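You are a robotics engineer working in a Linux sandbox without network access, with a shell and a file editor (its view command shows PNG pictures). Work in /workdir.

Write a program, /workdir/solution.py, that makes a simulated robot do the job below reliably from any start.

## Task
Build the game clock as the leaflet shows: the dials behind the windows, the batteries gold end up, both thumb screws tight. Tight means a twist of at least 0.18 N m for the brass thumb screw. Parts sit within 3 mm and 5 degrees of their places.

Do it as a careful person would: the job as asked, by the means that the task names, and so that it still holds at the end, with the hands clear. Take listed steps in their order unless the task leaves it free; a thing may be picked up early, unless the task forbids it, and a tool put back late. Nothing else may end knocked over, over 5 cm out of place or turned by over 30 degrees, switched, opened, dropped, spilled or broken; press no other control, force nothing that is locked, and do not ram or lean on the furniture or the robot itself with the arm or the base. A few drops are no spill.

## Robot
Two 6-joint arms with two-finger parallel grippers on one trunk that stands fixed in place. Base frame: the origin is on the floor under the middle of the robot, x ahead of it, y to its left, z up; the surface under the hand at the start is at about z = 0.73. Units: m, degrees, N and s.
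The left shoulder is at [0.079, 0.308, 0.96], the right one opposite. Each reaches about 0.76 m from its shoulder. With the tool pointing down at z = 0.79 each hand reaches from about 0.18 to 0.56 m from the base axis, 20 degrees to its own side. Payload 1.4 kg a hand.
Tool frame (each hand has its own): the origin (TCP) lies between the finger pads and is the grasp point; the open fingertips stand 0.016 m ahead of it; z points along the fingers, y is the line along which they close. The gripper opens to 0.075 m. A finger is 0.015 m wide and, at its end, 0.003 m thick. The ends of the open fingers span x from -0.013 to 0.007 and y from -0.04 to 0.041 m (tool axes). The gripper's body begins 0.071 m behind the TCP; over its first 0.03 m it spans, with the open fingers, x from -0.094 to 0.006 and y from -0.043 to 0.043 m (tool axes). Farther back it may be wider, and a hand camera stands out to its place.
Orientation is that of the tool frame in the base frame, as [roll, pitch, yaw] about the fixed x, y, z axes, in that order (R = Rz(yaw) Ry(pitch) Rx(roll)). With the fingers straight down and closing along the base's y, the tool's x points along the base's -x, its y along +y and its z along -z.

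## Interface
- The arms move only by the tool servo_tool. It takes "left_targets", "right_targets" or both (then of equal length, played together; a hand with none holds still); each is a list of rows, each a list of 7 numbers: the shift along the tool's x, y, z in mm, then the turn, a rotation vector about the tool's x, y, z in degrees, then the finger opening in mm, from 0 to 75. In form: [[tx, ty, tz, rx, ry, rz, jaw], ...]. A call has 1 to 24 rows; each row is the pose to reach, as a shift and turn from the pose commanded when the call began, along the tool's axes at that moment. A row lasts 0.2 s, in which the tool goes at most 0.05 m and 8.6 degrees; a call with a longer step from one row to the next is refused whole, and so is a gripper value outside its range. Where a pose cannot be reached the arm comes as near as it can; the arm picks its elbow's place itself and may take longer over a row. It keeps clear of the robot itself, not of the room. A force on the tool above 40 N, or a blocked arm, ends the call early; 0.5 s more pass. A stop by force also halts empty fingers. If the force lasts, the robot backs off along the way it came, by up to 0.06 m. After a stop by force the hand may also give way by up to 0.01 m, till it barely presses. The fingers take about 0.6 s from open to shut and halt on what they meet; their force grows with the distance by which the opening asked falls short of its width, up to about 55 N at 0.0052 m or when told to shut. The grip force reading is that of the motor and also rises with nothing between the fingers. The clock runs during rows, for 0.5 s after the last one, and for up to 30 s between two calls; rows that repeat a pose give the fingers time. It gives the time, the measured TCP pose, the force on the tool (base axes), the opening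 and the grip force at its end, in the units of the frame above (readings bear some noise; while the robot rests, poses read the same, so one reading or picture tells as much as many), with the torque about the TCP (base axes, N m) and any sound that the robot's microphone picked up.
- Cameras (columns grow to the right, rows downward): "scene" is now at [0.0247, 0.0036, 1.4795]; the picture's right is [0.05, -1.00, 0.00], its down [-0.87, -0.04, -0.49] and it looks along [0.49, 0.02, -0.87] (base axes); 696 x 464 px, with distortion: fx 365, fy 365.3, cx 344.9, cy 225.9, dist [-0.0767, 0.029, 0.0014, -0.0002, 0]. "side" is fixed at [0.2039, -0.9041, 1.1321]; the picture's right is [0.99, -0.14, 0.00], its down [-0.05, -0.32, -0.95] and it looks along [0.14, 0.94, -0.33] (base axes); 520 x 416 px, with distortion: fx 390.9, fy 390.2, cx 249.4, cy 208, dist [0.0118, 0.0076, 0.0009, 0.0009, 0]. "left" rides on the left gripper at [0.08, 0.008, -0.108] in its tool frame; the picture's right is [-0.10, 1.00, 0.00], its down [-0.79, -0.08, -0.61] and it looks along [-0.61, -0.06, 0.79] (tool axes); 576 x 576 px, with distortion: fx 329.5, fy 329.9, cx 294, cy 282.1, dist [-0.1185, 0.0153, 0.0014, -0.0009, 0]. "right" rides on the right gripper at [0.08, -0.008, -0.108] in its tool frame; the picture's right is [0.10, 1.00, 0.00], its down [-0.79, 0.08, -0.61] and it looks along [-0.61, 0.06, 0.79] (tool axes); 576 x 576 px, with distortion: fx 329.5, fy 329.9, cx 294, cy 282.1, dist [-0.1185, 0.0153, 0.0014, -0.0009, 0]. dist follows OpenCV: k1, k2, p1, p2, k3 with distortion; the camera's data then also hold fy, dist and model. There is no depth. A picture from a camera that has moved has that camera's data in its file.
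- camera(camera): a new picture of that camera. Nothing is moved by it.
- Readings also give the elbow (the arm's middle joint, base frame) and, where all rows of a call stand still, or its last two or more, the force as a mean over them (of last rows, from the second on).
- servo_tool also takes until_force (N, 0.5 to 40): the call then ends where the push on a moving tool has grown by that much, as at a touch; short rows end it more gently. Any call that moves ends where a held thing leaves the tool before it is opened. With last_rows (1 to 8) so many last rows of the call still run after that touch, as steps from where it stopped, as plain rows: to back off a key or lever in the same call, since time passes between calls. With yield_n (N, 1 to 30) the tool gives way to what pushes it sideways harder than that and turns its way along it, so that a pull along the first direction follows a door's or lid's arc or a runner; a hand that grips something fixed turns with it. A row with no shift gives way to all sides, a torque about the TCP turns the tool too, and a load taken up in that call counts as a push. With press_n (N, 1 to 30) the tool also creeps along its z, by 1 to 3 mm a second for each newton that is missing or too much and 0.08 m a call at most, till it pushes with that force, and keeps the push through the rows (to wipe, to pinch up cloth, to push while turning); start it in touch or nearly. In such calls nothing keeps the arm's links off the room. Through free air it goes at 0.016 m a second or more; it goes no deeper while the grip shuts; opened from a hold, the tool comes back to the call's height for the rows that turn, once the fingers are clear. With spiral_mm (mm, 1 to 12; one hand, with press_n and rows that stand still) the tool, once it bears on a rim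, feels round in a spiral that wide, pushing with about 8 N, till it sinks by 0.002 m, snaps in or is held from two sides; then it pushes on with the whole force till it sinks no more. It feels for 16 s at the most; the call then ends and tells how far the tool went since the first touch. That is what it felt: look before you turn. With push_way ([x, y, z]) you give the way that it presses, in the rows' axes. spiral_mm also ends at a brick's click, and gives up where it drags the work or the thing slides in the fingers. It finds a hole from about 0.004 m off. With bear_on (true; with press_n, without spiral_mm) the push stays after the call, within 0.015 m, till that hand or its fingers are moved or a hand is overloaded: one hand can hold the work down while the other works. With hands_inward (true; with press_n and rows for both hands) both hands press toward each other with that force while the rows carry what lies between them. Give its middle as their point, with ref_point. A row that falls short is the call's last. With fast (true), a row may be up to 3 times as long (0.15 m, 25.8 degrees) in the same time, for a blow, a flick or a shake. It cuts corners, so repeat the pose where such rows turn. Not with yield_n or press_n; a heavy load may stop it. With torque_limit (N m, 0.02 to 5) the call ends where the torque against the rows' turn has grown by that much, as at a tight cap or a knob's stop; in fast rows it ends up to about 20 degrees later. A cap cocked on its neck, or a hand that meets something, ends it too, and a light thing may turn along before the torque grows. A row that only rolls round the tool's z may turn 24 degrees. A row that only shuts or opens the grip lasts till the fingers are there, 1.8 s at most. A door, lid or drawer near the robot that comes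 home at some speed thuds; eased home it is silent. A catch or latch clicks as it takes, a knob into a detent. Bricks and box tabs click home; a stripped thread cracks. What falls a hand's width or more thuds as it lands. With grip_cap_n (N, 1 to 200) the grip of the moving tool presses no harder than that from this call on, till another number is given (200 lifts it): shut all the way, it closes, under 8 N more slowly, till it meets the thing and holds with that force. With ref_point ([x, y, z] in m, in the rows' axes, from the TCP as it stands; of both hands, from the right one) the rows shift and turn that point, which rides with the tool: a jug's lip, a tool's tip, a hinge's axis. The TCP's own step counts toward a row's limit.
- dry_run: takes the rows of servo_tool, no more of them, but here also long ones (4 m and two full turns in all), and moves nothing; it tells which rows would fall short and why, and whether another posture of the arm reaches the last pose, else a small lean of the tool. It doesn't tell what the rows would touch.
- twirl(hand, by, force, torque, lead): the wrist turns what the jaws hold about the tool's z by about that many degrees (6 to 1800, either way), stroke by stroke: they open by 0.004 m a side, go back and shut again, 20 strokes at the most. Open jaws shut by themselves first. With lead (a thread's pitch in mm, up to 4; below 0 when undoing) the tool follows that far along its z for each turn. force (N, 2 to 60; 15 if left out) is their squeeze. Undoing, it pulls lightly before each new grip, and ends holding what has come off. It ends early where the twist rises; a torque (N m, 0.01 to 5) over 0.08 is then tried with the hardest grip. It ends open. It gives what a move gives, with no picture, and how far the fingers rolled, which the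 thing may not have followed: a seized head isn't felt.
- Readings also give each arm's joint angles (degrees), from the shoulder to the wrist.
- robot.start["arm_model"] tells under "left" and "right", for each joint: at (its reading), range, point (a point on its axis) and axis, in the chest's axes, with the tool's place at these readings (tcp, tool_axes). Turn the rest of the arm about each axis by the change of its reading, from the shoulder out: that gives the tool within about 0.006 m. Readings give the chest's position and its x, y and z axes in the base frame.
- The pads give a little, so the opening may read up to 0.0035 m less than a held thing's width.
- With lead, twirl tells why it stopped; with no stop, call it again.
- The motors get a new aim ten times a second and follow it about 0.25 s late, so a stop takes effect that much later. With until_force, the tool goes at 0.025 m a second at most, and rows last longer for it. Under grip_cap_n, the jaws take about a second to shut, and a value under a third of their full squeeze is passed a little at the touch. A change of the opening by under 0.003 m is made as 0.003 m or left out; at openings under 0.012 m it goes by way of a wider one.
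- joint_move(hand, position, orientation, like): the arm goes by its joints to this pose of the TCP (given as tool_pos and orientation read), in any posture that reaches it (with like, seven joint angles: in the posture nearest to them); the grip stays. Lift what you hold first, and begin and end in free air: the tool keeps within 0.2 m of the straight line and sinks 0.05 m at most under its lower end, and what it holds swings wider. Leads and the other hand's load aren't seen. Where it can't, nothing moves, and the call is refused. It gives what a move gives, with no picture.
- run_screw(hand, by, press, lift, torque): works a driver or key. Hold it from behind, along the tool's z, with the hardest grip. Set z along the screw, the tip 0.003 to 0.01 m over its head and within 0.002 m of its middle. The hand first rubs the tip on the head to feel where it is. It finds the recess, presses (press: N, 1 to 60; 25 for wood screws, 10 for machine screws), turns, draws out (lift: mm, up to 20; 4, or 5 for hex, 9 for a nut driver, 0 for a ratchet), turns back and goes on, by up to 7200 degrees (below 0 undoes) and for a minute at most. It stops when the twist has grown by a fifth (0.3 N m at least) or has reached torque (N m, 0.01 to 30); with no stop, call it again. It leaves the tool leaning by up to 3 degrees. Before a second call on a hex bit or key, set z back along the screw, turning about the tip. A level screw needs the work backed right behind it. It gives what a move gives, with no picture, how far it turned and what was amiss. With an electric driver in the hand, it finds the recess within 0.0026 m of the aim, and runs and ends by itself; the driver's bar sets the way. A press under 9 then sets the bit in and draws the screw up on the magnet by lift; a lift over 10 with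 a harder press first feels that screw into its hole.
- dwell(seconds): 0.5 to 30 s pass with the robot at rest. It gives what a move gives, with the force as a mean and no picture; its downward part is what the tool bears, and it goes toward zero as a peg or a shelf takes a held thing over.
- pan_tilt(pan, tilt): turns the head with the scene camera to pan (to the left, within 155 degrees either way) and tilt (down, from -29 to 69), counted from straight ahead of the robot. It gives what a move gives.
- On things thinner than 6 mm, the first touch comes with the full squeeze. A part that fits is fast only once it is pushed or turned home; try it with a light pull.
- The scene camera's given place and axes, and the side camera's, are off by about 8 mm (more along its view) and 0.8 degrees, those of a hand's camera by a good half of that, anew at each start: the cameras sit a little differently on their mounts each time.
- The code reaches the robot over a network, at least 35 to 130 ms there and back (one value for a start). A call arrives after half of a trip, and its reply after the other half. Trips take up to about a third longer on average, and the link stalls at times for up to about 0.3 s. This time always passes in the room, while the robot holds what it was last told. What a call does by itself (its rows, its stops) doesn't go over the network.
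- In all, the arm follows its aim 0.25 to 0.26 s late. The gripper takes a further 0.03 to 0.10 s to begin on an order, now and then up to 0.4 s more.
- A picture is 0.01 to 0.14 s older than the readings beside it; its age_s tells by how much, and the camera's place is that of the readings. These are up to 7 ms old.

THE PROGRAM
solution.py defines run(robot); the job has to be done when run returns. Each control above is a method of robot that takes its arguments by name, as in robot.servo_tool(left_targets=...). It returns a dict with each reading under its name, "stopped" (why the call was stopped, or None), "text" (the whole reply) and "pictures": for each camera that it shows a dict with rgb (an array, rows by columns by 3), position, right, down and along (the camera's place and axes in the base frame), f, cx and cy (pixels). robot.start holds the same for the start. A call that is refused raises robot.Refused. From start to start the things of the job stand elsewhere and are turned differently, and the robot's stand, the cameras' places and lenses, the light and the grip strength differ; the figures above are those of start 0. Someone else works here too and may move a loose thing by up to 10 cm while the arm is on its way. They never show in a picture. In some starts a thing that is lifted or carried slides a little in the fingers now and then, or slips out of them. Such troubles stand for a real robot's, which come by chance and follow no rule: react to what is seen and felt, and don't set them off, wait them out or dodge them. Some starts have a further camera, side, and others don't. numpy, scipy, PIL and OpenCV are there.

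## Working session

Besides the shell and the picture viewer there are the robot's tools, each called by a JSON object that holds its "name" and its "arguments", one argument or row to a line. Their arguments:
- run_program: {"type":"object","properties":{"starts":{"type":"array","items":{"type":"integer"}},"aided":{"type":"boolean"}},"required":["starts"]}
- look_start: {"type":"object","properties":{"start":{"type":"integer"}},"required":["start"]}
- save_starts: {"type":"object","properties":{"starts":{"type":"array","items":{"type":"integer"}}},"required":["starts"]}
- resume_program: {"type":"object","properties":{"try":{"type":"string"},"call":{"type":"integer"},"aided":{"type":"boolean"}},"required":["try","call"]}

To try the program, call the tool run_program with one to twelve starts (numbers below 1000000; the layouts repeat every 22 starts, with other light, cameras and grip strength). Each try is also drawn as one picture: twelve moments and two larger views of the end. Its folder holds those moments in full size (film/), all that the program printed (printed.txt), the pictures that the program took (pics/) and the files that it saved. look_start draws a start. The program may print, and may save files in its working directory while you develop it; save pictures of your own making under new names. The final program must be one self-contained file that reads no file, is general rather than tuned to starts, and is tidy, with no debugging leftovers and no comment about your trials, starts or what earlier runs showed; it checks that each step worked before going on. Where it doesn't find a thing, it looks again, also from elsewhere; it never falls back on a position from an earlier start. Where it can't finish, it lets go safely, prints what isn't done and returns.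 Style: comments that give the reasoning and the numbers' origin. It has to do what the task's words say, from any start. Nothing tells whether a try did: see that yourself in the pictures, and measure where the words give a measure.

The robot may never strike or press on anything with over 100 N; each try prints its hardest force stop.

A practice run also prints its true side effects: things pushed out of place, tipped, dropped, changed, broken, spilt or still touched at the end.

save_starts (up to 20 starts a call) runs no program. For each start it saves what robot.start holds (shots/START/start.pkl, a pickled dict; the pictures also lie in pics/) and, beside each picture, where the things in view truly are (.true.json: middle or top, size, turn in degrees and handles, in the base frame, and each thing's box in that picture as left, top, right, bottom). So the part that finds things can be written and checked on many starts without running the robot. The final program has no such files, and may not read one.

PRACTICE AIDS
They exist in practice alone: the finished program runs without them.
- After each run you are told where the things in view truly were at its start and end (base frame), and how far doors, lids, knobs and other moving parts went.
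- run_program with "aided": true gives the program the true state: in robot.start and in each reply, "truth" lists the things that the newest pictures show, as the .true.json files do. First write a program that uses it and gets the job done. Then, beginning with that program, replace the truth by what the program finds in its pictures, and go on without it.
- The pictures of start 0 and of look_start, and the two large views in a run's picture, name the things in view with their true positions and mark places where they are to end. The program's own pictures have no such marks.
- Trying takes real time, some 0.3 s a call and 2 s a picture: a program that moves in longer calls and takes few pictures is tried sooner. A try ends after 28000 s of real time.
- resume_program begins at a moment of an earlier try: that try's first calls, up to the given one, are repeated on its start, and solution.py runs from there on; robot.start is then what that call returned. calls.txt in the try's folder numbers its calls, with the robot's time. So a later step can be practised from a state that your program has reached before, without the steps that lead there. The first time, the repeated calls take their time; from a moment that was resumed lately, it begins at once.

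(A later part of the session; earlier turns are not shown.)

```bash
cd /workdir; cat src/80_handling.py
```

```text
# ------------------------------------------------------------------------------- handling

# Weights in N, from how far the arm sags under them.
WEIGHTS = {"case": 7.0, "top": 1.0, "movement": 0.6, "pane": 0.5}
SWUNG = 12 * DEG  # a part that leans so much over its seat has swung round in the fingers


class Carry:
    """Carries out one Move: takes the thing up, and sets it down or into its seat."""

    def __init__(self, world, move, thing):
        self.world, self.move, self.thing, self.hand, self.arm = world, move, thing, move.hand, move.hand.arm

    def pads(self):
        return self.arm.tool() @ pose(p=PAD * Z)

    def shown(self, thing):
        return thing in self.world.things and thing.seen == self.world.pictures

    def grip(self, rise=0.0, lead=3.0):
        """The tool's pose at the thing, or above it; ahead of a rolling one by a move's time."""
        return shifted(like(self.thing.kind, self.thing.ahead(lead), self.move.start) @ self.move.approach, rise * Z)

    def approach(self):
        """Comes down on the thing in stages. Each picture shows whether it is still there, and
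        the nearer ones where it is to a fraction of a millimetre."""
        hand, thing = self.hand, self.thing
        hand.grip(self.move.opening)
        planned, sightings = self.grip(), []
        for stage in range(3):
            if stage == 0:
                high = hand.raised(self.arm.angles(self.grip(RISE)), 0.07)
                if hand.clearance(high[None])[0] < 0.01:
                    continue
                hand.travel(high)
            elif stage == 1:
                hand.travel(self.arm.angles(self.grip(RISE)))
            else:
                hand.glide(self.grip(0.012))
            belief, blocked = thing.belief, stage == 2 and self.arm.tool()[2, 3] > self.grip(0.018)[2, 3]
            if room(self.arm.q) < 8 * DEG:
                # An arm that is almost stretched may stand 6 mm from where it is read.
                thing.play = self.world.doubt(thing, spread(4, 0.5))
            hand.look()
            if blocked:
                raise Trouble(f"something is in the way above the {thing.kind}", thing)
            # The pane hardly shows edge on, but its holder does.
            sightings.append(stage > 0 and (self.shown(thing) or self.shown(thing.parent)))
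            change = gap(planned, self.grip())
            say("  look", stage, self.shown(thing), thing.hidden, change, *[thing.speed] * bool(thing.speed.any()))  # DEV
            if thing not in self.world.things or thing.belief < belief:
                raise Trouble(f"the {thing.kind} is not where it was", thing)
            if norm(change[:3]) > 8 * MM + 2 * FETCH * norm(thing.speed) or norm(change[3:]) > 8 * DEG:
                raise Trouble(f"the {thing.kind} lies otherwise than it seemed")
        if not any(sightings) and thing not in self.world.excused:
            raise Trouble(f"the {thing.kind} can't be made out from above it", thing)

    def pick(self):
        world, hand, thing, move = self.world, self.hand, self.thing, self.move
        self.approach()
        # The joints stick, so the hand lands a millimetre or two off; by much more if it meets
        # something. Across the fingers there is the most room for that.
        bias = np.zeros(6)
        for tolerance in (1.8 * MM, 2.2 * MM, 2.6 * MM, 3.2 * MM):
            hand.glide(self.grip() @ nudge(bias), 3 * MM, free=False)
            miss = gap(self.grip(lead=0.6), self.arm.tool())
            say("  miss", miss)  # DEV
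            if norm(miss[:3] * (1, 0.6, 1)) < tolerance + 0.5 * norm(thing.speed):
                break
            hand.glide(self.grip(0.012))
            bias[:3] -= 0.6 * np.clip(miss[:3], -3 * MM, 3 * MM)
        else:
            raise Trouble(f"the hand does not get down to the {thing.kind}", thing)
        hand.grip(0)
        say("  width %.1f of %.1f, %.0f N" % (self.arm.width / MM, move.width / MM, hand.reply[self.arm.name + "_grip_force"]))  # DEV
        # The pads give by up to 3.5 mm.
        if not max(move.width - 4 * MM, move.width / 3) < self.arm.width < move.width + 2.5 * MM:
            hand.grip(move.opening)
            world.unsettle(thing, spread((3, 3, 0.1), (0.1, 0.1, 5)))
            raise Trouble(f"the fingers did not close on the {thing.kind} as they should", thing)
        # The pads centre the thing and turn it flat to them; along them it stays as it was.
        pads, ideal = self.pads(), self.arm.tool() @ inv(move.tool)
        stood = like(thing.kind, thing.pose(), move.start)
        off = gap(pads, stood @ move.approach @ inv(move.tool) @ inv(ideal) @ pads) * (1, 0, 1, 0, 1, 0)
        held = pads @ nudge(off) @ inv(pads) @ ideal
        if thing.kind == "pane":
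            world.sought.discard("pane")
            world.reset(thing.parent, held @ inv(stood) @ thing.parent.pose(), spread((3, 3, 0.2), (0.2, 0.2, 3)))
        world.reset(thing, held, spread((1, 0.3, 1), (0.7, 1.5, 0.7)), self.arm, pads)
        thing.play = world.doubt(thing, spread((3, 0.1, 3), (0.3, 7, 0.3)), pads)
        hand.span, hand.balks, thing.belief = self.arm.width, 0, 4
        self.weigh(sum(WEIGHTS.get(t.kind, 0.2) for t in [thing] + world.children(thing)))
        hand.glide(shifted(self.arm.tool(), RISE * Z), 4 * MM)
        self.check_hold()

    def weigh(self, load):
        """The links bend unseen under a load, by about 0.4 degrees under the case."""
        self.world.moved(self.arm, abs(load - self.hand.load) * 8 * DEG)
        self.hand.load = load

    def check_hold(self):
        """Looks at the thing in the fingers, where it may have slid. Tells whether it showed."""
        if self.hand.lost_hold():
            raise Trouble(f"the {self.thing.kind} slipped out of the fingers")
        self.world.unsettle(self.thing, spread((0.4, 0.03, 0.4), (0.05, 0.5, 0.05)), self.pads())
        before = self.thing.local  # DEV
        self.hand.look()
        say("  hold", self.shown(self.thing), self.thing.hidden, "case", self.shown(self.world.case), gap(before, self.thing.local))  # DEV
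        return self.shown(self.thing)

    def aim(self, T):
        """The tool's pose that brings the thing to pose T."""
        return T @ inv(like(self.thing.kind, self.thing.local, inv(self.move.tool)))

    def let_go(self, parent, rise):
        hand = self.hand
        self.weigh(0)
        self.world.attach(self.thing, parent)
        hand.grip(self.move.width + NARROW)
        # A finger that lies under the thing has to be drawn out lengthwise.
        tool = self.arm.tool()
        away = shifted(tool, rise * (Z if workable(tool) else -tool[:3, 2]))
        try:
            hand.glide(away, 4 * MM, free=False)
        except Stopped:
            # The robot also stops where a finger that still brushed the thing comes off it.
            hand.glide(away, 4 * MM, free=False)

    def put(self):
        """Sets the thing down on the table, and opens only when the table bears it."""
        world, hand, thing, goal = self.world, self.hand, self.thing, self.move.goal
        hand.travel(self.arm.angles(self.aim(shifted(goal, RISE * Z))))
        self.check_hold()
        others = world.obstacles()
        if nearest(apply(goal, thing.shape.body)[None], np.zeros(len(thing.shape.body)), others, 0.01)[0] < 2 * MM:
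            raise Trouble(f"the place for the {thing.kind} is no longer free")
        hand.glide(self.aim(shifted(goal, 0.01 * Z)))
        hand.glide(self.aim(shifted(goal, -3 * MM * Z)), 2 * MM, free=False)
        if hand.load > 1:
            self.weigh(0)
            hand.glide(self.aim(shifted(goal, -3 * MM * Z)), free=False)
        say("  down", gap(self.aim(goal), self.arm.tool()))  # DEV
        if thing.pose()[2, 3] > goal[2, 3] + 7 * MM:
            raise Trouble(f"something is under the {thing.kind}")
        self.let_go(None, RISE)
        world.reset(thing, goal, spread((3, 3, 0.2), (0.3, 0.3, 4)))
        thing.failures.clear()
        if not workable(self.arm.tool()) or thing.belief < 3 and thing is not world.case:
            world.forget(thing)
        hand.look()
        say("  put", self.shown(thing), gap(goal, thing.pose()))  # DEV

    def sweep(self, poses):
        """Leads the thing down into the first of these poses, through the others, and up again.
        It bears down with 1 N, or it would ride up on what it drags."""
        hand = self.hand
        hand.travel(self.arm.angles(self.aim(shifted(poses[0], RISE * Z))))
        self.check_hold()
        hand.glide(self.aim(poses[0]), 3 * MM, free=False)
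        load, hand.load = hand.load, -1
        try:
            for T in poses:
                hand.glide(self.aim(T), 3 * MM, free=False)
                say("  swept", (self.arm.tool() - self.aim(T))[:3, 3] / MM)  # DEV
        finally:
            hand.load = load
        hand.glide(self.aim(shifted(poses[-1], RISE * Z)), free=False)

    def insert(self, seat):
        """Puts the thing into its seat, and lets go once it is in."""
        world, hand, thing, case = self.world, self.hand, self.thing, self.world.case
        local, drop = seat.poses[self.move.end], seat.drop[self.move.end, self.move.grip]

        def aim(height, aside=np.zeros(3)):
            return self.aim(case.pose() @ shifted(local @ pose(about(Z, aside[2])), (*aside[:2], height)))

        found, planned = case.seen >= world.pictures - 1, aim(0)
        for stage in range(2):
            if stage:
                hand.glide(aim(seat.mouth + 5 * MM))
            else:
                hand.travel(self.arm.angles(aim(seat.over + 8 * MM * (seat.kind != "pane"))))
            belief = case.belief
            self.check_hold()
            found = self.shown(case) or not stage and self.peek(aim(seat.over + 0.015)) or found
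            # A poor fit in plain view is a warning; if it comes back, it is the light's doing.
            misfits = not self.shown(case) and not case.hidden
            if case.belief < belief or stage and (misfits or not found) and case not in world.excused:
                raise Trouble("the case is not where it was", case)
            change = gap(planned, aim(0))
            if norm(change[:3]) > 15 * MM or norm(change[3:]) > 8 * DEG:
                raise Trouble(f"the case has moved, or the {thing.kind} in the fingers")
            if not stage and norm(seat.misfit(case, thing)[:2]) > 3 * MM:
                hand.travel(self.arm.angles(aim(seat.over)))
        if thing.belief < 3:
            hand.balks += 1
            raise Trouble(f"the {thing.kind} does not look right in the fingers")
        felt = self.thread(seat, local) if seat.kind == "pane" else np.zeros(3)
        if not (self.peck(seat, aim, drop, felt) and self.check_depth(seat)):
            height = seat.misfit(case, thing)[2]
            hand.glide(shifted(self.arm.tool(), max(seat.over - height, 0.01) * Z), free=False)
            raise Trouble(f"the {thing.kind} does not go in", case)
        self.let_go(case, seat.over - drop)
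        seat.fill(world, thing)

    def thread(self, seat, local):
        """Brings the pane into the case's mouth, which is only 2 mm longer, and up to the front wall.

        The corner nearer to the fingers dips in first, well clear of the walls, and slides along to
        the end wall; then the other follows. Returns how far off the walls were felt to be.
        """
        case, felt = self.world.case, np.zeros(3)
        side = np.sign((inv(case.pose()) @ self.pads())[0, 3])
        corner = shifted(seat.local, side * self.thing.shape.high[0] * X)

        def aim(along, back, depth, tilt):
            tilted = corner @ pose(about(Y, side * tilt * DEG)) @ inv(corner) @ local
            return self.aim(case.pose() @ shifted(tilted, np.array([side * along, back, -depth]) * MM + seat.mouth * Z))

        # The post between the movements ends 12 mm down. Each wall is aimed past by about 3 mm.
        stages = np.array([aim(-4, 3.5, -5, 3), aim(-4, 3.5, 5, 3), aim(4, 3.5, 5, 3), aim(4, 3.5, 6, 0),
                           aim(2, -3.5, 6, 0)])
        if room(self.arm.angles(stages)).min() > 0:
            for stage in stages:
                self.hand.glide(stage, 2.5 * MM, free=False)
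                say("  thread", seat.misfit(case, self.thing))  # DEV
            felt[:2] = np.clip(seat.misfit(case, self.thing)[:2] - (side * MM / 2, 0), -3 * MM, 3 * MM)
        return felt

    def check_depth(self, seat):
        """The hand also gets down if the thing slides or swings in it, or goes down beside the case."""
        self.check_hold()
        off = seat.misfit(self.world.case, self.thing)
        say("  depth", off)  # DEV
        return norm(off[:2]) < 5.5 * MM and off[2] < seat.inside + 2 * MM and norm(off[3:]) < SWUNG

    def peek(self, hover):
        """Looks past a thing that hides the case, from one side or the other. Tells if it showed."""
        case = self.world.case
        asides = self.arm.angles(shifted(hover, np.outer((0.07, -0.07, 0.11, -0.11), case.pose()[:3, 1])))
        clear = self.hand.clearance(asides, carried=self.hand.burden()) > 5 * MM
        for q in asides[clear & (room(asides) > 6 * DEG)][:3]:
            if self.hand.route(self.arm.q, q, self.hand.burden()):
                self.hand.travel(q)
                self.check_hold()
                if self.shown(case):
                    return True
        return False

    def peck(self, seat, aim, drop, felt):
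        """Works the thing down to the height at which it may be let go. Tells if it got there.

        Each stroke aims 8 mm past where the thing was held up, which presses with about 3 N.
        If it does not get on, it is lifted and tried again: where it landed tells how to aim
        better, and after a few tries the aim wanders outward, in case the pictures misled.
        """
        hand, level, stalls, way, reach = self.hand, seat.mouth, 0, [], 8 * MM
        # The pane is kept leaning on the front wall. Many strokes would swing it in the fingers.
        bias, strokes = (felt - 1.5 * MM * Y, 18) if seat.kind == "pane" else (felt.copy(), 40)
        # A round part may lean along the pads, which is also the way that the camera judges worst.
        along = np.cross((inv(self.world.case.pose()) @ self.arm.tool())[:3, 1], Z)
        stretch = np.eye(3) + np.outer(along, along) * 0.5 * (1 + hand.balks) * (seat.kind in ROUND)
        for count in range(strokes):
            # Steps of the golden angle fill a disc evenly.
            wander = max(stalls - 3, 0) ** 0.5 * stretch @ np.array(
                [0.5 * MM * np.cos(2.4 * stalls), 0.5 * MM * np.sin(2.4 * stalls), 0.15 * DEG * np.sin(stalls)])
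            start = aim(level + 4 * MM, wander + bias) if stalls else self.arm.tool()
            way.append(hand.straight(start, aim(max(level - reach, drop - 3 * MM), wander + bias), 2.5 * MM))
            hand.follow(np.vstack(way), free=False)
            now = seat.misfit(self.world.case, self.thing)
            say("  peck", count, "mouth %.1f drop %.1f" % (seat.mouth / MM, drop / MM), now)  # DEV
            if hand.lost_hold():
                break
            if now[2] < drop + 1.5 * MM or stalls >= 2 and now[2] < seat.inside:
                return True
            if now[2] < level - 3.5 * MM:
                # It has gone in, so this is where the opening is.
                way, reach, level, stalls = [], 16 * MM, now[2], 0
                bias[:2] += wander[:2]
                continue
            bias[:2] -= 0.4 * np.clip((now[:3] - wander - felt)[:2], -3 * MM, 3 * MM)
            if norm(bias - felt) > 9 * MM:
                # It is caught from the side, and more of this would drag the case along.
                break
            self.world.unsettle(self.world.case, spread((0.3, 0.3, 0), (0, 0, 0.15)))
            if stalls % 4 == 1 or stalls and now[2] < level - 1.5 * MM:
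                self.check_hold()
                now = seat.misfit(self.world.case, self.thing)
                if norm(now[3:]) > SWUNG:
                    break
            way, reach, level, stalls = [], 8 * MM, now[2], stalls + 1
            way.append(hand.straight(self.arm.tool(), shifted(self.arm.tool(), 5 * MM * Z)))
        return False


class Twirl:
    """Runs a thumb screw down with the fingers, stroke by stroke, and tightens it."""
    PITCH, TRAVEL = 1.0 * MM, 6.3 * MM  # from where it stands on its thread, to the top's face
    NEEDED, SCATTER = 0.18, 0.04  # N m: the task's twist, and how far a reading may be off

    def __init__(self, world, seat, hand, tool, poses):
        self.world, self.seat, self.screw, self.hand, self.arm = world, seat, seat.thing, hand, hand.arm
        # 2 mm deeper than a pinch, so that the pads cover the whole rim.
        self.tool, self.first, self.span = shifted(tool, -2 * MM * Z), poses[0, :3, :3], (len(poses) - 1) * 15 * DEG
        self.opening = 23.6 * MM + STROKE_GAP
        self.hold = np.eye(4)  # where the fingers took hold, against where they should have
        self.idle = [0.07]  # torques read while the screw ran freely: mostly the wrist's own friction

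    def aim(self, angle, rise=0.0):
        """The tool's pose so far into a stroke. The screw turns clockwise, seen from above."""
        foot = (*self.seat.local[:2, 3], self.screw.local[2, 3] + rise)
        return self.world.case.pose() @ pose(about(Z, -np.asarray(angle)) @ self.first, foot) @ self.tool

    def roll(self, start, end, **options):
        """Rolls about the screw: shut, as the fingers took hold, and 1 mm down; open, as is best."""
        angles = np.linspace(start, end, int(abs(end - start) / (7.2 * DEG)) + 2)[1:]
        tools = self.aim(angles) if self.hand.jaw else self.aim(angles, -MM) @ self.hold
        self.hand.follow(self.arm.angles(tools), free=len(angles) > 3, **options)
        return self.hand.reply[self.arm.name + "_ft_torque"][2]

    def look(self):
        """The wrist has to circle the screw, which may drag the case along by some millimetres."""
        world, case = self.world, self.world.case
        before, belief = case.pose(), case.belief
        world.unsettle(case, spread((1.5, 1.5, 0), (0, 0, 0.8)))
        world.unsettle(self.screw, spread((0, 0, 0.3), 0))
        self.hand.look()
        say("  screw", self.screw.seen == world.pictures, case.seen == world.pictures, self.seat.misfit(case, self.screw), gap(before, case.pose())[[0, 1, 5]].round(4) * 1000, gap(self.aim(0), self.arm.tool()))  # DEV
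        if case.belief < belief or norm(gap(before, case.pose())[:3]) > 0.015:
            raise Trouble("the case is not where it was", case)

    def take_hold(self):
        if norm(gap(self.aim(0), self.arm.tool())[:3]) > 3 * MM:
            self.hand.glide(self.aim(0), 3 * MM, free=False)
        self.hand.grip(0)
        if self.arm.width < 19 * MM:
            raise Trouble("the fingers missed a screw's head", self.screw)
        self.hold, self.screw.belief = inv(self.aim(0)) @ self.arm.tool(), 4

    def firm_up(self):
        """Turns on in steps of 3 degrees. Returns the twist that was surely reached, and the turn.

        From about 0.2 N m on the case would turn with the screw, so the hand bears down with 6 N.
        """
        twists, sure, self.hand.load = [0] * 4, 0, -6
        try:
            for angle in np.arange(3 * DEG, min(self.span, 30 * DEG), 3 * DEG):
                twists.append(self.roll(angle - 3 * DEG, angle) - np.median(self.idle))
                sure = max(sure, min(twists[-2:]) - self.SCATTER, np.mean(twists[-5:]) - self.SCATTER / 2)
                if sure > self.NEEDED + 0.03:
                    break
        finally:
            self.hand.load = 0
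        say("  twists " + " ".join("%.2f" % t for t in twists[4:]), "idle %.2f" % np.median(self.idle), gap(self.aim(angle), self.arm.tool()))  # DEV
        self.roll(angle, angle)
        self.world.unsettle(self.world.case, spread(0, (0, 0, angle / DEG / 5)), self.screw.pose())
        return sure, angle

    def run(self):
        """Tells whether the screw met any resistance."""
        hand, seat, screw = self.hand, self.seat, self.screw
        hand.grip(self.opening)
        hand.travel(self.arm.angles(self.aim(0, 0.025)))
        self.look()
        hand.glide(self.aim(0, 0.012))
        self.look()
        lowest, turned, firm = seat.local[2, 3] - self.TRAVEL, 0, 0
        # Half as many turns again as it takes.
        while turned < 1.5 * 2 * np.pi * self.TRAVEL / self.PITCH and firm < 4:
            self.take_hold()
            if firm:
                twist, angle = self.firm_up()
                seat.twist = max(seat.twist, twist)
                firm = 4 if twist > self.NEEDED else firm + 1 if twist > 0.07 else 0
            else:
                try:
                    torque, angle = self.roll(0, self.span, torque_limit=0.2), self.span
                    firm = int(torque > np.median(self.idle) + 0.12)
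                    self.idle += [torque] * (not firm)
                except Stopped:
                    firm, angle = 1, norm(gap(self.aim(0), self.arm.tool())[3:])
            screw.local[2, 3] = max(screw.local[2, 3] - self.PITCH * angle / (2 * np.pi), lowest)
            hand.grip(self.opening)
            turned += angle
            if firm < 4:
                self.roll(angle, 0)
                self.look()
        say("  turned %.0f" % (turned / DEG))  # DEV
        hand.glide(shifted(self.arm.tool(), 0.025 * Z), 4 * MM, free=False)
        self.look()
        if 0.07 < seat.twist < self.NEEDED:
            raise Trouble("a screw does not get tight", screw)
        return seat.twist > 0.07
```

```bash
cd /workdir; cat src/85_job.py
```

```text
# ------------------------------------------------------------------------------------ job

class Builder:
    """Goes through the leaflet, one move at a time, and picks itself up when one goes wrong."""
    PATIENCE = 12  # moves, good or bad, that one step of the leaflet may take

    def __init__(self, robot):
        self.world = World(robot.start)
        self.hands = [Hand(robot, self.world, arm) for arm in self.world.arms]
        self.scout, self.planner = Scout(self.world, self.hands), Planner(self.world, self.hands)
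        self.seats = self.planner.seats
        self.active = self.hands[0]  # the hand that moved last
        self.site = None  # where the case is to go, and the parts that are in the way there
        self.placed = False  # the case stands where it can be worked on
        self.shoves = 4  # how often a part may still be shoved before its turn
        self.home, self.hauls = None, 0  # where the pane's holder stood if it was drawn in; moves to put it back
        self.closed = 0  # the number of seats that are shut in, the top's included
        self.vain = 0  # searches in a row that have found nothing

    def use(self, hand):
        """Gives the table to one hand."""
        self.active = next(other for other in self.hands if other is not hand)
        self.active.park()
        self.active = hand
        return hand

    def laden(self):
        """The hand that holds something; if neither does, the active one."""
        return next((hand for hand in (self.active, *self.hands) if hand.held()), self.active)

    def todo(self):
        return [seat for seat in self.seats[self.closed:] if seat.thing is None]

    def loose(self):
        seated = [seat.thing for seat in self.seats]
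        return [t for t in self.world.things if t.kind in PINCHES and t.kind != "case" and t not in seated]

    # -- finding things

    def missing(self, seats):
        """The kinds of which fewer have been seen twice than these seats need."""
        kinds = [seat.kind for seat in seats]
        known = [t.kind for t in self.loose() if (t.parent if t.kind == "pane" and not t.root() else t).belief > 1]
        cases = [self.world.case] if self.world.case else self.world.named("case")
        return {kind for kind in kinds if known.count(kind) < kinds.count(kind)} | \
            (set() if any(case.belief > 1 for case in cases) else {"case"})

    def survey(self):
        """Looks over the table with both hands in turn, until all parts are known and a further
        picture would add less than about 250 square cm."""
        for hand in self.hands:
            hand.grip(0)
            hand.look()
        gains = [np.inf]
        for turns in range(10):
            hand = self.use(self.hands[turns % 2])
            gains += [self.scout.sweep(hand) for _ in range(4)]
            if turns and not self.missing(self.seats) and max(gains[-5], gains[-1]) < 45:
                break

    def nearest_hand(self, point):
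        return min(self.hands, key=lambda hand: norm(hand.arm.base[:3, 3] - point)
                   - 0.1 * (hand is self.active) + (hand.held() is not None))

    def inspect(self, thing, **options):
        """Looks at a thing from elsewhere, with the hand that is nearer. Tells if it showed."""
        return self.scout.inspect(self.use(self.nearest_hand(thing.middle())), thing, **options)

    def seek(self, seats):
        """Looks for what these seats lack: again at all that was seen but once, and over the
        table, beginning where it has been forgotten. Tells whether all is found."""
        world, checked, sweeps = self.world, [], 0
        while (missing := self.missing(seats)) and sweeps < 18:
            world.astray = missing - {"case", "pane"}
            glimpsed = [t for t in world.children(None)
                        if t.belief == 1 and t.kind.removesuffix(" holder") in missing and t not in checked]
            if glimpsed and len(checked) < 8:
                checked.append(glimpsed[0])
                self.inspect(glimpsed[0])
                continue
            # The hands take turns of three pictures. After one turn each, all is looked at anew.
            if sweeps == 6:
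                self.scout.covered[:], self.scout.lure = 0, 1.0
            self.scout.sweep(self.use(self.hands[self.hands.index(self.active) - (sweeps % 3 == 0 < sweeps)]))
            sweeps += 1
        world.astray = set()
        return not missing

    def find(self, seats):
        self.vain = 0 if self.seek(seats) else self.vain + 1
        if self.vain:
            raise Trouble("not found: " + ", ".join(self.missing(seats)))

    def choose_case(self):
        """Settles which thing is the case, and makes sure which side its windows are on."""
        self.find([])
        case = self.world.named("case")[0]
        for _ in range(4):
            if case.facing < 3 and case in self.world.things:
                self.inspect(case)
        say("facing %.1f" % case.facing)  # DEV
        if case not in self.world.things or case.facing < 1:
            raise Trouble("the case's windows can't be made out")
        self.world.case = case

    # -- moving things

    def take(self, thing, plan):
        """Begins the next move of a plan (cost, Move) by taking the thing up. Returns its Carry."""
        cost, move = plan
        if not np.isfinite(cost):
            raise Trouble(f"there is no way to bring the {thing.kind} to its place", thing)
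        say(thing.kind, move.hand.arm.name, "cost %.1f" % cost, move.end, "tilt %.0f/%.0f" % tuple(angle_between(np.array([move.start @ move.tool, move.goal @ move.tool])[:, :3, 2], -Z) / DEG), "skew %.0f" % (norm(gap(move.tool, move.approach)[3:]) / DEG), "t", move.hand.reply["time_s"])  # DEV
        self.use(move.hand)
        carry = Carry(self.world, move, thing)
        if not thing.root():
            try:
                carry.pick()
            except Trouble:
                thing.failures.append(move.start @ move.approach)
                raise
        return carry

    def carry(self, thing, plan, seat=None):
        """Makes the next move of a plan. Tells whether that reached the goal."""
        carry, move = self.take(thing, plan), plan[1]
        if seat and move.end is not None:
            try:
                carry.insert(seat)
            except Trouble:
                seat.failures.append(move)
                move.hand.balks += 1
                raise
        else:
            carry.put()
        self.world.excused = []
        return move.end is not None

    def set_down(self, thing):
        """Puts a thing on the table, wherever there is room."""
        anywhere = np.zeros((1, 2, len(self.planner.grips[thing.kind].tool)))
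        self.carry(thing, self.planner.plan(thing, thing.pose()[None], anywhere, aside=True))

    def shove(self, thing, gone=()):
        """Pushes a stuck part elsewhere, where it has to be found anew. Tells if there is a way."""
        if not (plan := self.planner.shove(thing, gone)):
            return False
        hand, start, end = plan
        say("shove", thing.kind, hand.arm.name, np.round(thing.middle() / MM), "by", np.round((end - start)[:3, 3] / MM), "tilt %.0f" % (angle_between(start[:3, 2], -Z) / DEG))  # DEV
        before = thing.middle()
        self.use(hand).grip(0)
        hand.travel(hand.arm.angles(shifted(start, RISE * Z)))
        hand.look()
        if thing not in self.world.things or norm(thing.middle() - before) > 8 * MM:
            raise Trouble(f"the {thing.kind} is not where it was", thing)
        start, end = shifted(np.array([start, end]), thing.middle() - before)
        hand.glide(start, 3 * MM, free=False)
        self.world.forget(thing)
        self.scout.forget(end[:3, 3], 0.12)
        hand.glide(end, 3 * MM, free=False)
        hand.glide(shifted(end, 0.15 * (start - end)[:3, 3] + RISE * Z), free=False)
        hand.look()
        return True

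    def haul(self, home=None):
        """Makes one move toward swinging the pane's holder within reach, or back to its home."""
        self.find([seat for seat in self.seats if seat.kind == "rocker"])
        world, holder, hook = self.world, self.world.named("pane holder")[0], self.world.named("rocker")[0]
        if not self.inspect(holder):
            raise Trouble("the pane's holder is not where it was", holder)
        way, costs, end, blockers = self.planner.haul(holder, home, hook, self.loose())
        say("haul", np.round(way[[0, -1], 0, :3, 3] / MM).tolist(), np.isfinite(costs).sum(), [t.kind for t in blockers])  # DEV
        if blockers:
            return self.set_down(blockers[0])
        carry = self.take(hook, self.planner.plan(hook, way[0], costs))
        if carry.move.end is None:
            return carry.put()
        self.home = holder.pose() if self.home is None else self.home
        carry.sweep(way[:, carry.move.end])
        world.reset(holder, like("pane", end, holder.pose()), spread((15, 15, 0.2), (0.2, 0.2, 8)))
        self.set_down(hook)
        self.inspect(holder)
        say("  hauled", holder.seen == world.pictures, gap(like("pane", end, holder.pose()), holder.pose()))  # DEV

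    def put_back(self):
        """Makes one move to turn the pane's holder back to within half of the task's 30 degrees."""
        self.hauls += 1
        T = self.world.named("pane holder")[0].pose()
        say("  off", gap(like("pane", self.home, T), T))  # DEV
        if norm(gap(like("pane", self.home, T), T)[3:]) < 15 * DEG:
            self.home, self.planner.reserved = None, []
        else:
            self.haul(self.home)

    def choose_site(self):
        """The case mostly stands too far out for the hands to work in it. Parts that are stuck
        for good are freed first, while there is still room round them."""
        self.seek(self.todo())
        gone = [self.world.case] + self.loose()
        for thing in self.loose():
            idle = self.shoves and not self.laden().held()
            if idle and (thing.parent or thing).belief > 1 and self.planner.stuck(thing, gone):
                if thing.kind == "pane":
                    return self.haul()
                self.shoves -= 1
                if self.shove(thing, gone):
                    return
        self.site = self.planner.site(self.world.case, self.todo(), self.loose())
        self.placed = self.site is None
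        say("site", self.site and (np.round(self.site[0][:2, 3], 3), round(np.arctan2(self.site[0][1, 0], self.site[0][0, 0]) / DEG), [t.kind for t in self.site[1]]), np.round(self.planner.dev, 1))  # DEV

    def move_case(self):
        """Makes one move toward that. After trouble, the site is chosen anew."""
        case, planner, (site, blockers) = self.world.case, self.planner, self.site
        self.site = None
        if blockers:
            thing = blockers[0]
            seat = next(seat for seat in self.seats if seat.kind == thing.kind)
            if thing in self.world.things:
                self.carry(thing, planner.plan(thing, *planner.puts(thing, seat, site), [(case.shape, site)], True))
            self.site = site, blockers[1:]
        else:
            self.placed = self.carry(case, planner.plan(case, *planner.picks(case, site)))
            self.site = None if self.placed else (site, [])

    def install(self, seat):
        """Makes one move toward filling a seat."""
        self.find([seat])
        things = [t for t in self.loose() if t.kind == seat.kind]
        things = [t for t in things if t.root()] or things
        for thing in things:
            if not thing.root() and seat.holds(self.world.case, thing):
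                seat.thing = thing
                return self.confirm(seat)
        plans = [self.planner.topple(t) if t.kind == "rocker" and abs(t.pose()[2, 2]) < 0.5 else
                 self.planner.plan(t, *self.planner.puts(t, seat, self.world.case.pose())) for t in things]
        best = np.argmin([plan[0] + 3 * (t.belief < 2) for t, plan in zip(things, plans)])
        if not np.isfinite(plans[best][0]):
            if seat.kind != "pane" and any(self.planner.stuck(thing) and self.shove(thing) for thing in things):
                return
            for thing in things:
                thing.failures.clear()
            # It may be the case's place that stands in the way.
            self.placed = self.closed > 0
        if self.carry(things[best], plans[best], seat):
            self.confirm(seat)

    def confirm(self, seat):
        """Looks whether a part sits in its seat; if not, it is a loose part again.

        The hand felt it go in, so it takes pictures from two sides to say otherwise; and two
        to outweigh one that does.
        """
        world, thing, against, good = self.world, seat.thing, 0, 0
        world.astray = {thing.kind} if thing.shape in STEMMED else set()
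        for n in range(4):
            seat.fill(world, thing)
            if n:
                self.inspect(thing, distance=0.17)
            else:
                self.active.look()
            say("  seated", thing.seen == world.pictures, thing.hidden, thing.belief, seat.misfit(world.case, thing))  # DEV
            holds = seat.holds(world.case, thing)
            against, good = against + (not holds), good + (holds and thing.seen == world.pictures)
            if good > against or against == 2 or not against and (n > (thing.shape in STEMMED) or thing.hidden):
                break
        if against > good:
            self.unseat(seat)
            raise Trouble(f"the {thing.kind} is not in its seat", thing)
        if thing.parent is None:
            seat.fill(world, thing)
        thing.play, thing.belief, world.astray = None, 4, set()
        if all(other.kind != seat.kind for other in self.todo()):
            world.sought.discard(seat.kind)
            for spare in [t for t in self.loose() if t.kind == seat.kind]:
                world.forget(spare)
        if seat.kind == "top":
            self.close_case(seat)

    def unseat(self, seat):
        self.world.attach(seat.thing, None)
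        self.world.sought.add(seat.kind)
        seat.thing = None

    def close_case(self, seat):
        """From here on the case and its top are one thing, and nothing inside shows."""
        world, case = self.world, self.world.case
        for thing in world.children(case):
            world.forget(thing)
        case.kind, case.shape = "closed case", SHAPES["closed case"]
        world.sought = world.sought - {"case"} | {"closed case"}
        self.closed = self.seats.index(seat) + 1

    def tighten(self, seat):
        hand, tool, poses = self.planner.stroke(seat.thing)
        say("twirl", hand.arm.name, "tilt %.0f" % (angle_between(tool[:3, 2], -Z) / DEG), "stroke", 15 * len(poses) - 15, "t", hand.reply["time_s"])  # DEV
        screw = seat.thing
        if not Twirl(self.world, seat, self.use(hand), tool, poses).run():
            # It has not caught its thread, so it is taken out and set in again.
            seat.fill(self.world, screw)
            self.unseat(seat)
            self.carry(screw, self.planner.plan(screw, *self.planner.puts(screw, seat, self.world.case.pose())), seat)

    # -- when something goes wrong

    def recover(self, suspect):
        """Backs off, and finds out where the suspected thing, or one that fell, is now."""
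        world, hand = self.world, self.active
        world.excused, world.astray = [], set()
        if hand.lost_hold():
            suspect, hand.load = hand.held(), 0
            print(f"The {suspect.kind} was dropped.")
            self.scout.forget(suspect.middle(), 0.25)
            if suspect is world.case:
                world.reset(suspect, pose(suspect.pose()[:3, :3], (*suspect.pose()[:2, 3], TABLE)), spread(10, 3))
                suspect.belief = 1
            else:
                world.forget(suspect)
        if not hand.held() and hand.arm.width > hand.jaw + 2 * MM:
            hand.grip(hand.arm.width + NARROW)
        if hand.arm.tool()[2, 3] < TABLE + 0.2:
            hand.rise(0.07)
        if suspect is not None and not suspect.root():
            self.scout.forget(suspect.middle(), 0.15)
            if suspect.kind == "pane" and suspect in world.things:
                suspect = suspect.parent
            before = suspect.pose()
            for _ in range(2):
                if suspect not in world.things or self.inspect(suspect):
                    if norm(gap(before, suspect.pose())[:3]) < 4 * MM:
                        world.excused = [suspect] + world.children(suspect)
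                    break
            else:
                suspect.belief = min(suspect.belief, 1) - 1
                if suspect.parent is None and suspect is not world.case:
                    world.forget(suspect)

    # -- the whole job

    def next_step(self):
        """The name of the first step that is still to do, and a function that makes one move of it."""
        world = self.world
        if world.case is None:
            return "finding the case", self.choose_case
        todo, held = self.todo(), self.laden().held()
        # A part that will not go in may sit otherwise in the fingers than it seems to. But the pane
        # stays in the hand, since it could not be taken up again.
        wanted = held and self.placed and todo and held.kind == todo[0].kind and self.laden().balks < 2
        if held and held.kind != "pane" and not wanted:
            return f"putting down the {held.kind}", lambda: self.set_down(held)
        if world.case.belief < 2:
            return "finding the case", lambda: self.find([])
        for seat in self.seats[self.closed:]:
            if seat.thing and seat.thing.belief <= 0 and not held and seat.twist < Twirl.NEEDED:
                return f"checking the {seat.kind}", lambda: self.confirm(seat)
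        if self.home is not None and self.seats[0].thing and not held and self.hauls < 8:
            return "putting the pane's holder back", self.put_back
        if not self.placed:
            return ("moving the case", self.move_case) if self.site else ("choosing its place", self.choose_site)
        if todo:
            return f"the {todo[0].kind} (part {self.seats.index(todo[0]) + 1})", lambda: self.install(todo[0])
        for seat in self.seats[-2:]:
            if seat.twist < Twirl.NEEDED:
                return f"tightening screw {self.seats.index(seat) - 8}", lambda: self.tighten(seat)
        return None, None

    def build(self):
        tries = {}
        while (step := self.next_step())[0]:
            name, move = step
            tries[name] = tries.get(name, 0) + 1
            if tries[name] > self.PATIENCE or self.vain > 3:
                print(f"Giving up on {name}.")
                return
            self.mark(name)  # DEV
            self.attempt(move)

    def attempt(self, move):
        """Makes a move; after trouble it recovers, and from trouble in that as well."""
        for _ in range(3):
            try:
                return move()
            except (Trouble, ArithmeticError, AttributeError, LookupError, TypeError, ValueError) as trouble:
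                # Numbers that make no sense come from a wrong belief too; a fresh look mends both.
                print(f"Trouble: {trouble}.")
                if not isinstance(trouble, Trouble): __import__("traceback").print_exc(file=__import__("sys").stdout); print("CRASH")  # DEV
                move = lambda suspect=getattr(trouble, "thing", None): self.recover(suspect)

    def finish(self):
        """Puts down what is held, takes the hands clear and says how things stand."""
        for hand in self.hands:
            if hand.held():
                self.attempt(lambda: self.set_down(hand.held()))
        for hand in sorted(self.hands, key=lambda hand: hand is not self.active):
            self.active = hand
            self.attempt(hand.park)
        undone = [f"the {seat.kind} is not in" for seat in self.todo()]
        undone += ["a screw is not tight" for seat in self.seats[-2:] if seat.thing and seat.twist < Twirl.NEEDED]
        undone += ["the pane's holder is not back in its place"] * (self.home is not None)
        twists = " and ".join(f"{seat.twist:.2f}" for seat in self.seats[-2:])
        print("Not done: " + "; ".join(undone) if undone else f"The clock is built; its screws took over {twists} N m.")

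    def mark(self, *a):  # DEV
        pass  # DEV


def run(robot):
    builder = Builder(robot)
    builder.attempt(builder.survey)
    builder.build()
    builder.finish()
```

```bash
cd /workdir; grep -n "white plunger" runs/053_start207/log.txt | head -20; grep -n -A28 "white plunger" runs/053_start207/log.txt | sed -n 1,70p | cut -c1-170; cat dev/vw.py | head -60
```

```text
16:   white plunger 4 [ 659. -227.  749.] yaw -29 tilt 0
236:== the white plunger (part 9) | call 452 look 117 t 807 cpu 110
237:white plunger right cost 0.7 13 tilt 30/30 skew 0 t 721.2
246:== the white plunger (part 9) | call 469 look 121 t 836 cpu 111
247:white plunger right cost 5.9 None tilt 37/16 skew 0 t 836.5
250:Trouble: something is under the white plunger.
251:== the white plunger (part 9) | call 475 look 122 t 852 cpu 113
252:white plunger right cost 6.1 None tilt 16/16 skew 0 t 851.5
255:Trouble: something is under the white plunger.
256:== the white plunger (part 9) | call 481 look 123 t 866 cpu 115
257:white plunger right cost 6.0 None tilt 15/16 skew 0 t 865.8
260:Trouble: something is under the white plunger.
261:== the white plunger (part 9) | call 488 look 124 t 884 cpu 117
262:white plunger right cost 5.8 None tilt 16/16 skew 0 t 884.0
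265:Trouble: something is under the white plunger.
266:== the white plunger (part 9) | call 495 look 125 t 903 cpu 120
267:white plunger right cost 6.0 None tilt 16/16 skew 0 t 902.9
270:Trouble: something is under the white plunger.
271:== the white plunger (part 9) | call 502 look 126 t 920 cpu 122
272:white plunger right cost 5.9 None tilt 16/16 skew 0 t 920.5
16:   white plunger 4 [ 659. -227.  749.] yaw -29 tilt 0
17-== finding the case | call 65 look 18 t 134 cpu 25
18-facing 13.0
19-== choosing its place | call 65 look 18 t 134 cpu 25
20-site (array([0.32, 0.04]), -90, []) [17.6 17.6 91. ]
21-== moving the case | call 65 look 18 t 134 cpu 38
22-case left cost 4.0 0 tilt 50/50 skew 0 t 111.2
23-  look 0 True False [-0.0, 0.0, 0.1, 0.0, -0.0, 0.0]
24-  look 1 False False [-0.0, 0.0, 0.0, 0.0, -0.0, 0.0]
25-  look 2 False False [-0.0, 0.1, 0.0, 0.0, -0.0, 0.0]
26-Trouble: the case can't be made out from above it.
27-== choosing its place | call 81 look 22 t 176 cpu 41
28-site (array([ 0.32, -0.04]), -90, ['movement']) [20.7 20.7 90.9]
29-== moving the case | call 81 look 22 t 176 cpu 55
30-movement right cost 4.1 None tilt 10/10 skew 0 t 152.9
31-  look 0 True False [-0.0, -0.1, 0.0, -0.0, 0.0, -0.0]
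32-  look 1 True False [-0.0, -0.2, 0.1, -0.0, 0.0, -0.0]
33-  look 2 True False [-0.2, -0.4, 0.1, -0.0, 0.0, -0.0]
34-  miss [0.9, -0.5, -0.7, 0.2, 0.2, 0.1]
35-  width 13.0 of 13.8, 60 N
36-  hold True False case False [-0.1, 0.0, -0.6, -0.3, 0.0, 0.5]
37-  hold True False case False [-0.1, 0.4, -0.6, 0.1, 0.0, -0.1]
38-  down [0.2, -0.7, 2.2, 0.1, 0.0, -0.2]
39-  put True [0.4, -0.8, -0.0, -0.1, 0.1, -0.2]
40-== moving the case | call 106 look 28 t 235 cpu 59
41-case right cost 4.0 None tilt 50/50 skew 0 t 235.2
42-  look 0 True False [0.0, -0.0, -0.0, -0.0, 0.0, -0.0]
43-  look 1 False False [0.0, -0.0, -0.0, -0.0, 0.0, -0.0]
44-  look 2 True False [0.0, -0.0, -0.0, 0.0, 0.0, 0.0]
--
236:== the white plunger (part 9) | call 452 look 117 t 807 cpu 110
237:white plunger right cost 0.7 13 tilt 30/30 skew 0 t 721.2
238-  anchor [-2.6, 0.0, 0.3, -0.0, -0.4, -0.0]
239-  look 0 True False [0.0, 0.0, -0.0, -0.0, -0.0, 0.0]
240-  look 1 True False [0.0, 0.0, -0.0, -0.0, -0.0, 0.0]
241-  look 2 True False [0.0, 0.1, -0.0, -0.0, -0.1, 0.0]
242-  miss [0.3, -0.4, 0.3, -0.0, 0.3, -0.1]
243-  width 21.8 of 23.8, 60 N
244-  hold False False case False [-23.8, -0.0, 13.3, 0.0, 54.0, 0.0]
245-Trouble: a place is out of the right arm's reach.
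246:== the white plunger (part 9) | call 469 look 121 t 836 cpu 111
247:white plunger right cost 5.9 None tilt 37/16 skew 0 t 836.5
248-  hold True False case True [0.4, -1.2, -1.5, -1.5, 0.6, 0.0]
249-  down [-2.9, -0.7, -15.2, 0.4, 0.3, 0.1]
250:Trouble: something is under the white plunger.
251:== the white plunger (part 9) | call 475 look 122 t 852 cpu 113
252:white plunger right cost 6.1 None tilt 16/16 skew 0 t 851.5
253-  hold True False case True [-0.5, -0.2, -0.4, -0.5, -0.5, -0.0]
254-  down [-2.3, 0.3, -15.4, 0.1, 0.9, 0.5]
255:Trouble: something is under the white plunger.
256:== the white plunger (part 9) | call 481 look 123 t 866 cpu 115
257:white plunger right cost 6.0 None tilt 15/16 skew 0 t 865.8
258-  hold True False case True [0.6, 0.0, 0.5, -0.2, 0.5, -0.0]
259-  down [-3.1, 0.2, -14.3, -0.4, -0.0, 0.0]
260:Trouble: something is under the white plunger.
261:== the white plunger (part 9) | call 488 look 124 t 884 cpu 117
262:white plunger right cost 5.8 None tilt 16/16 skew 0 t 884.0
263-  hold True False case True [0.2, -0.1, -0.1, -0.2, -0.3, -0.0]
264-  down [-3.8, -1.6, -14.4, 0.3, 0.1, 0.2]
265:Trouble: something is under the white plunger.
266:== the white plunger (part 9) | call 495 look 125 t 903 cpu 120
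267:white plunger right cost 6.0 None tilt 16/16 skew 0 t 902.9
268-  hold True False case False [0.2, -0.0, 0.1, -0.0, -0.5, -0.0]
269-  down [-3.0, -0.8, -14.3, 0.3, 0.1, -0.3]
270:Trouble: something is under the white plunger.
271:== the white plunger (part 9) | call 502 look 126 t 920 cpu 122
272:white plunger right cost 5.9 None tilt 16/16 skew 0 t 920.5
273-  hold True False case False [0.1, -0.0, -0.1, -0.1, -0.3, -0.0]
274-  down [-2.7, 0.0, -13.9, 0.3, 0.4, 0.3]
275:Trouble: something is under the white plunger.
"""vw.py run idx... : re-digests logged looks from their snapshots. idx may be n or n:x0,y0,size (crop)"""
from rr import *
def looks(run): return [x for x in load(run) if x[0]=='look']
def redo(x,log=True):
    w=World.__new__(World);w.arms,w.things,P,w.pictures,w.case,w.sought=pickle.loads(x[4]);arms,things=w.arms,w.things
    for t in things:
        t.shape=SHAPES[t.kind]
        if not hasattr(t,"speed"): t.speed,t.track=np.zeros(3),None
    w.time=0
    w.P=np.zeros((72+240,)*2);w.P[:len(P),:len(P)]=P;w.ground=Ground(arms);w.rng=np.random.default_rng(0);w.excused=[];w.ground.inside+=1;w.astray=set(os.environ.get('ASTRAY','').split(','))-{''}
    if log: w.note=lambda arm,view,k,f,tag:f and print('     %s %s sc %.2f sup %.2f ag %.2f sp %.2f sh %.2f st %.1f/%.1f'%(k,tag,f.score,f.support,f.agree,f.spill,f.share,*f.dev),f.motion/np.repeat((MM,DEG),3))
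    a=w.arms[x[1]=='right'];p=pic(x[2]);return w,a,w.digest(a,p),p
def tile(ims,n=3):
    ims=ims+[0*ims[0]]*(-len(ims)%n) if len(ims)>n else ims
    return np.vstack([np.hstack(ims[i:i+n]) for i in range(0,len(ims),n)])
if __name__=='__main__':
    L=looks(sys.argv[1]);print(len(L),'looks');ims=[];raw='raw' in sys.argv;quiet='q' in sys.argv
    for s in sys.argv[2:]:
        if s in('raw','q'): continue
        i,*c=s.split(':');print('look',i);w,a,v,p=redo(L[int(i)],not quiet)
        x0,y0,n=map(int,c[0].split(',')) if c else (0,0,576);k=576/n
        im=cv2.resize(bright(p['rgb'],v.exposure),None,fx=k,fy=k,interpolation=cv2.INTER_CUBIC) if raw else draw(w,a,v,p['rgb'],k)
        ims.append(cv2.resize(im[int(y0*k):int(y0*k)+(576 if c else 480),int(x0*k):int(x0*k)+576],(576,576 if c else 480)))
    save('a',tile(ims))
```

```bash
cd /workdir/dev; python vw.py 053_start207 120:150,150,300 121:150,150,300 122:150,150,300 2>&1 | cut -c1-170; cp ../v/a.png ../v/b.png; python vw.py 053_start207 120:150,150,300 121:150,150,300 122:150,150,300 raw q >/dev/null; python -c "
import cv2,numpy as np
cv2.imwrite('/workdir/v/a.png',np.vstack([cv2.imread('/workdir/v/b.png'),cv2.imread('/workdir/v/a.png')]))"
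```

```text
133 looks
look 120
     white plunger old sc 0.35 sup 0.61 ag 0.29 sp 0.13 sh 0.80 st 0.0/0.0 [-0.31  0.17  0.1   0.27  0.53 -0.01]
     white plunger old sc 0.30 sup 0.56 ag 0.29 sp 0.16 sh 0.80 st 0.0/0.0 [-0.29  0.18  0.09  0.28  0.51 -0.01]
     white plunger old sc 0.60 sup 0.85 ag 0.29 sp 0.14 sh 0.81 st 0.0/0.0 [-1.34  0.1   0.45  0.24  1.1  -0.  ]
     white plunger old sc 0.46 sup 0.74 ag 0.28 sp 0.14 sh 0.79 st 0.0/0.0 [  5.3   -0.07   0.98   0.02 -15.53   0.01]
     white plunger old sc 0.48 sup 0.74 ag 0.29 sp 0.16 sh 0.83 st 0.0/0.0 [-5.1   0.35 -1.12  0.34 15.76 -0.02]
     white plunger old sc 0.23 sup 0.37 ag 0.41 sp 0.01 sh 0.84 st 0.0/0.0 [  7.72  -0.39  -3.73  -0.35 -11.37   0.03]
     white plunger old sc 0.65 sup 0.67 ag 0.53 sp 0.01 sh 0.76 st 0.0/0.0 [ 0.09 -0.05 10.15 -0.03 -0.25  0.01]
     white plunger old sc 0.59 sup 0.88 ag 0.27 sp 0.15 sh 0.84 st 0.0/0.0 [ 0.93 -0.47 -1.96 -0.5  -0.55  0.02]
     white plunger old sc 0.16 sup 0.36 ag 0.26 sp 0.13 sh 0.85 st 0.6/0.0 [ 5.94  0.31 -0.79  0.22 -5.98 -0.02]
     white plunger old sc 0.35 sup 0.70 ag 0.47 sp 0.13 sh 0.79 st 0.0/0.7 [ 3.67  0.01 -0.41 -0.    2.59 -0.  ]
look 121
     closed case old sc 0.91 sup 0.91 ag 0.89 sp 0.00 sh 0.22 st 0.0/0.0 [ 0.03  0.17 -0.04  0.01  0.   -0.03]
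     holder old sc 1.00 sup 1.00 ag 0.85 sp 0.00 sh 0.39 st 0.0/0.0 [-0.27  0.4  -0.14  0.03  0.05 -0.02]
     white plunger old sc 0.90 sup 1.00 ag 0.39 sp 0.00 sh 0.85 st 0.4/0.0 [ 0.53 -1.24 -1.48 -1.69  0.36  0.05]
     closed case old sc 0.91 sup 0.91 ag 0.89 sp 0.00 sh 0.22 st 0.0/0.0 [-0.    0.22 -0.03  0.02  0.01 -0.04]
     holder old sc 1.00 sup 1.00 ag 0.86 sp 0.00 sh 0.39 st 0.0/0.0 [-0.26  0.36 -0.11  0.02  0.05  0.01]
     white plunger new2 0 sc 0.67 sup 0.74 ag 0.97 sp 0.09 sh 0.57 st 0.5/0.0 [ 2.25  1.29 -4.6  -0.02  2.52  0.72]
     white plunger new1 0 sc 0.62 sup 0.76 ag 0.91 sp 0.10 sh 0.65 st 0.1/0.0 [-4.07 -0.02  6.77  0.    5.61  0.  ]
look 122
     closed case old sc 0.67 sup 0.67 ag 0.96 sp 0.00 sh 0.35 st 0.0/0.0 [-0.62 -0.41  0.42 -0.06  0.07 -0.02]
     pane holder old sc 1.00 sup 1.00 ag 0.91 sp 0.00 sh 0.27 st 0.0/0.0 [ 0.39  0.91  0.58  0.05 -0.06  0.07]
     rocker rest old sc 1.00 sup 1.00 ag 0.85 sp 0.00 sh 0.43 st 0.0/0.0 [-0.74 -1.79 -0.33 -0.2  -0.06  0.08]
     white plunger old sc 0.85 sup 1.00 ag 0.32 sp 0.00 sh 0.84 st 0.5/0.0 [-0.42 -0.22 -0.37 -0.52 -0.55  0.  ]
     closed case old sc 0.61 sup 0.61 ag 0.95 sp 0.00 sh 0.35 st 0.0/0.0 [-0.65 -0.41  0.43 -0.06  0.08 -0.03]
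     closed case old sc 1.00 sup 1.00 ag 0.95 sp 0.00 sh 0.34 st 0.0/0.0 [-2.02  1.79 -0.04  0.01  0.   -2.78]
     pane holder old sc 1.00 sup 1.00 ag 0.91 sp 0.00 sh 0.27 st 0.0/0.0 [ 0.38  1.12  0.54  0.05 -0.05  0.09]
     rocker rest old sc 1.00 sup 1.00 ag 0.83 sp 0.00 sh 0.43 st 0.0/0.0 [-0.04 -1.33 -0.2  -0.15 -0.13 -0.01]
```

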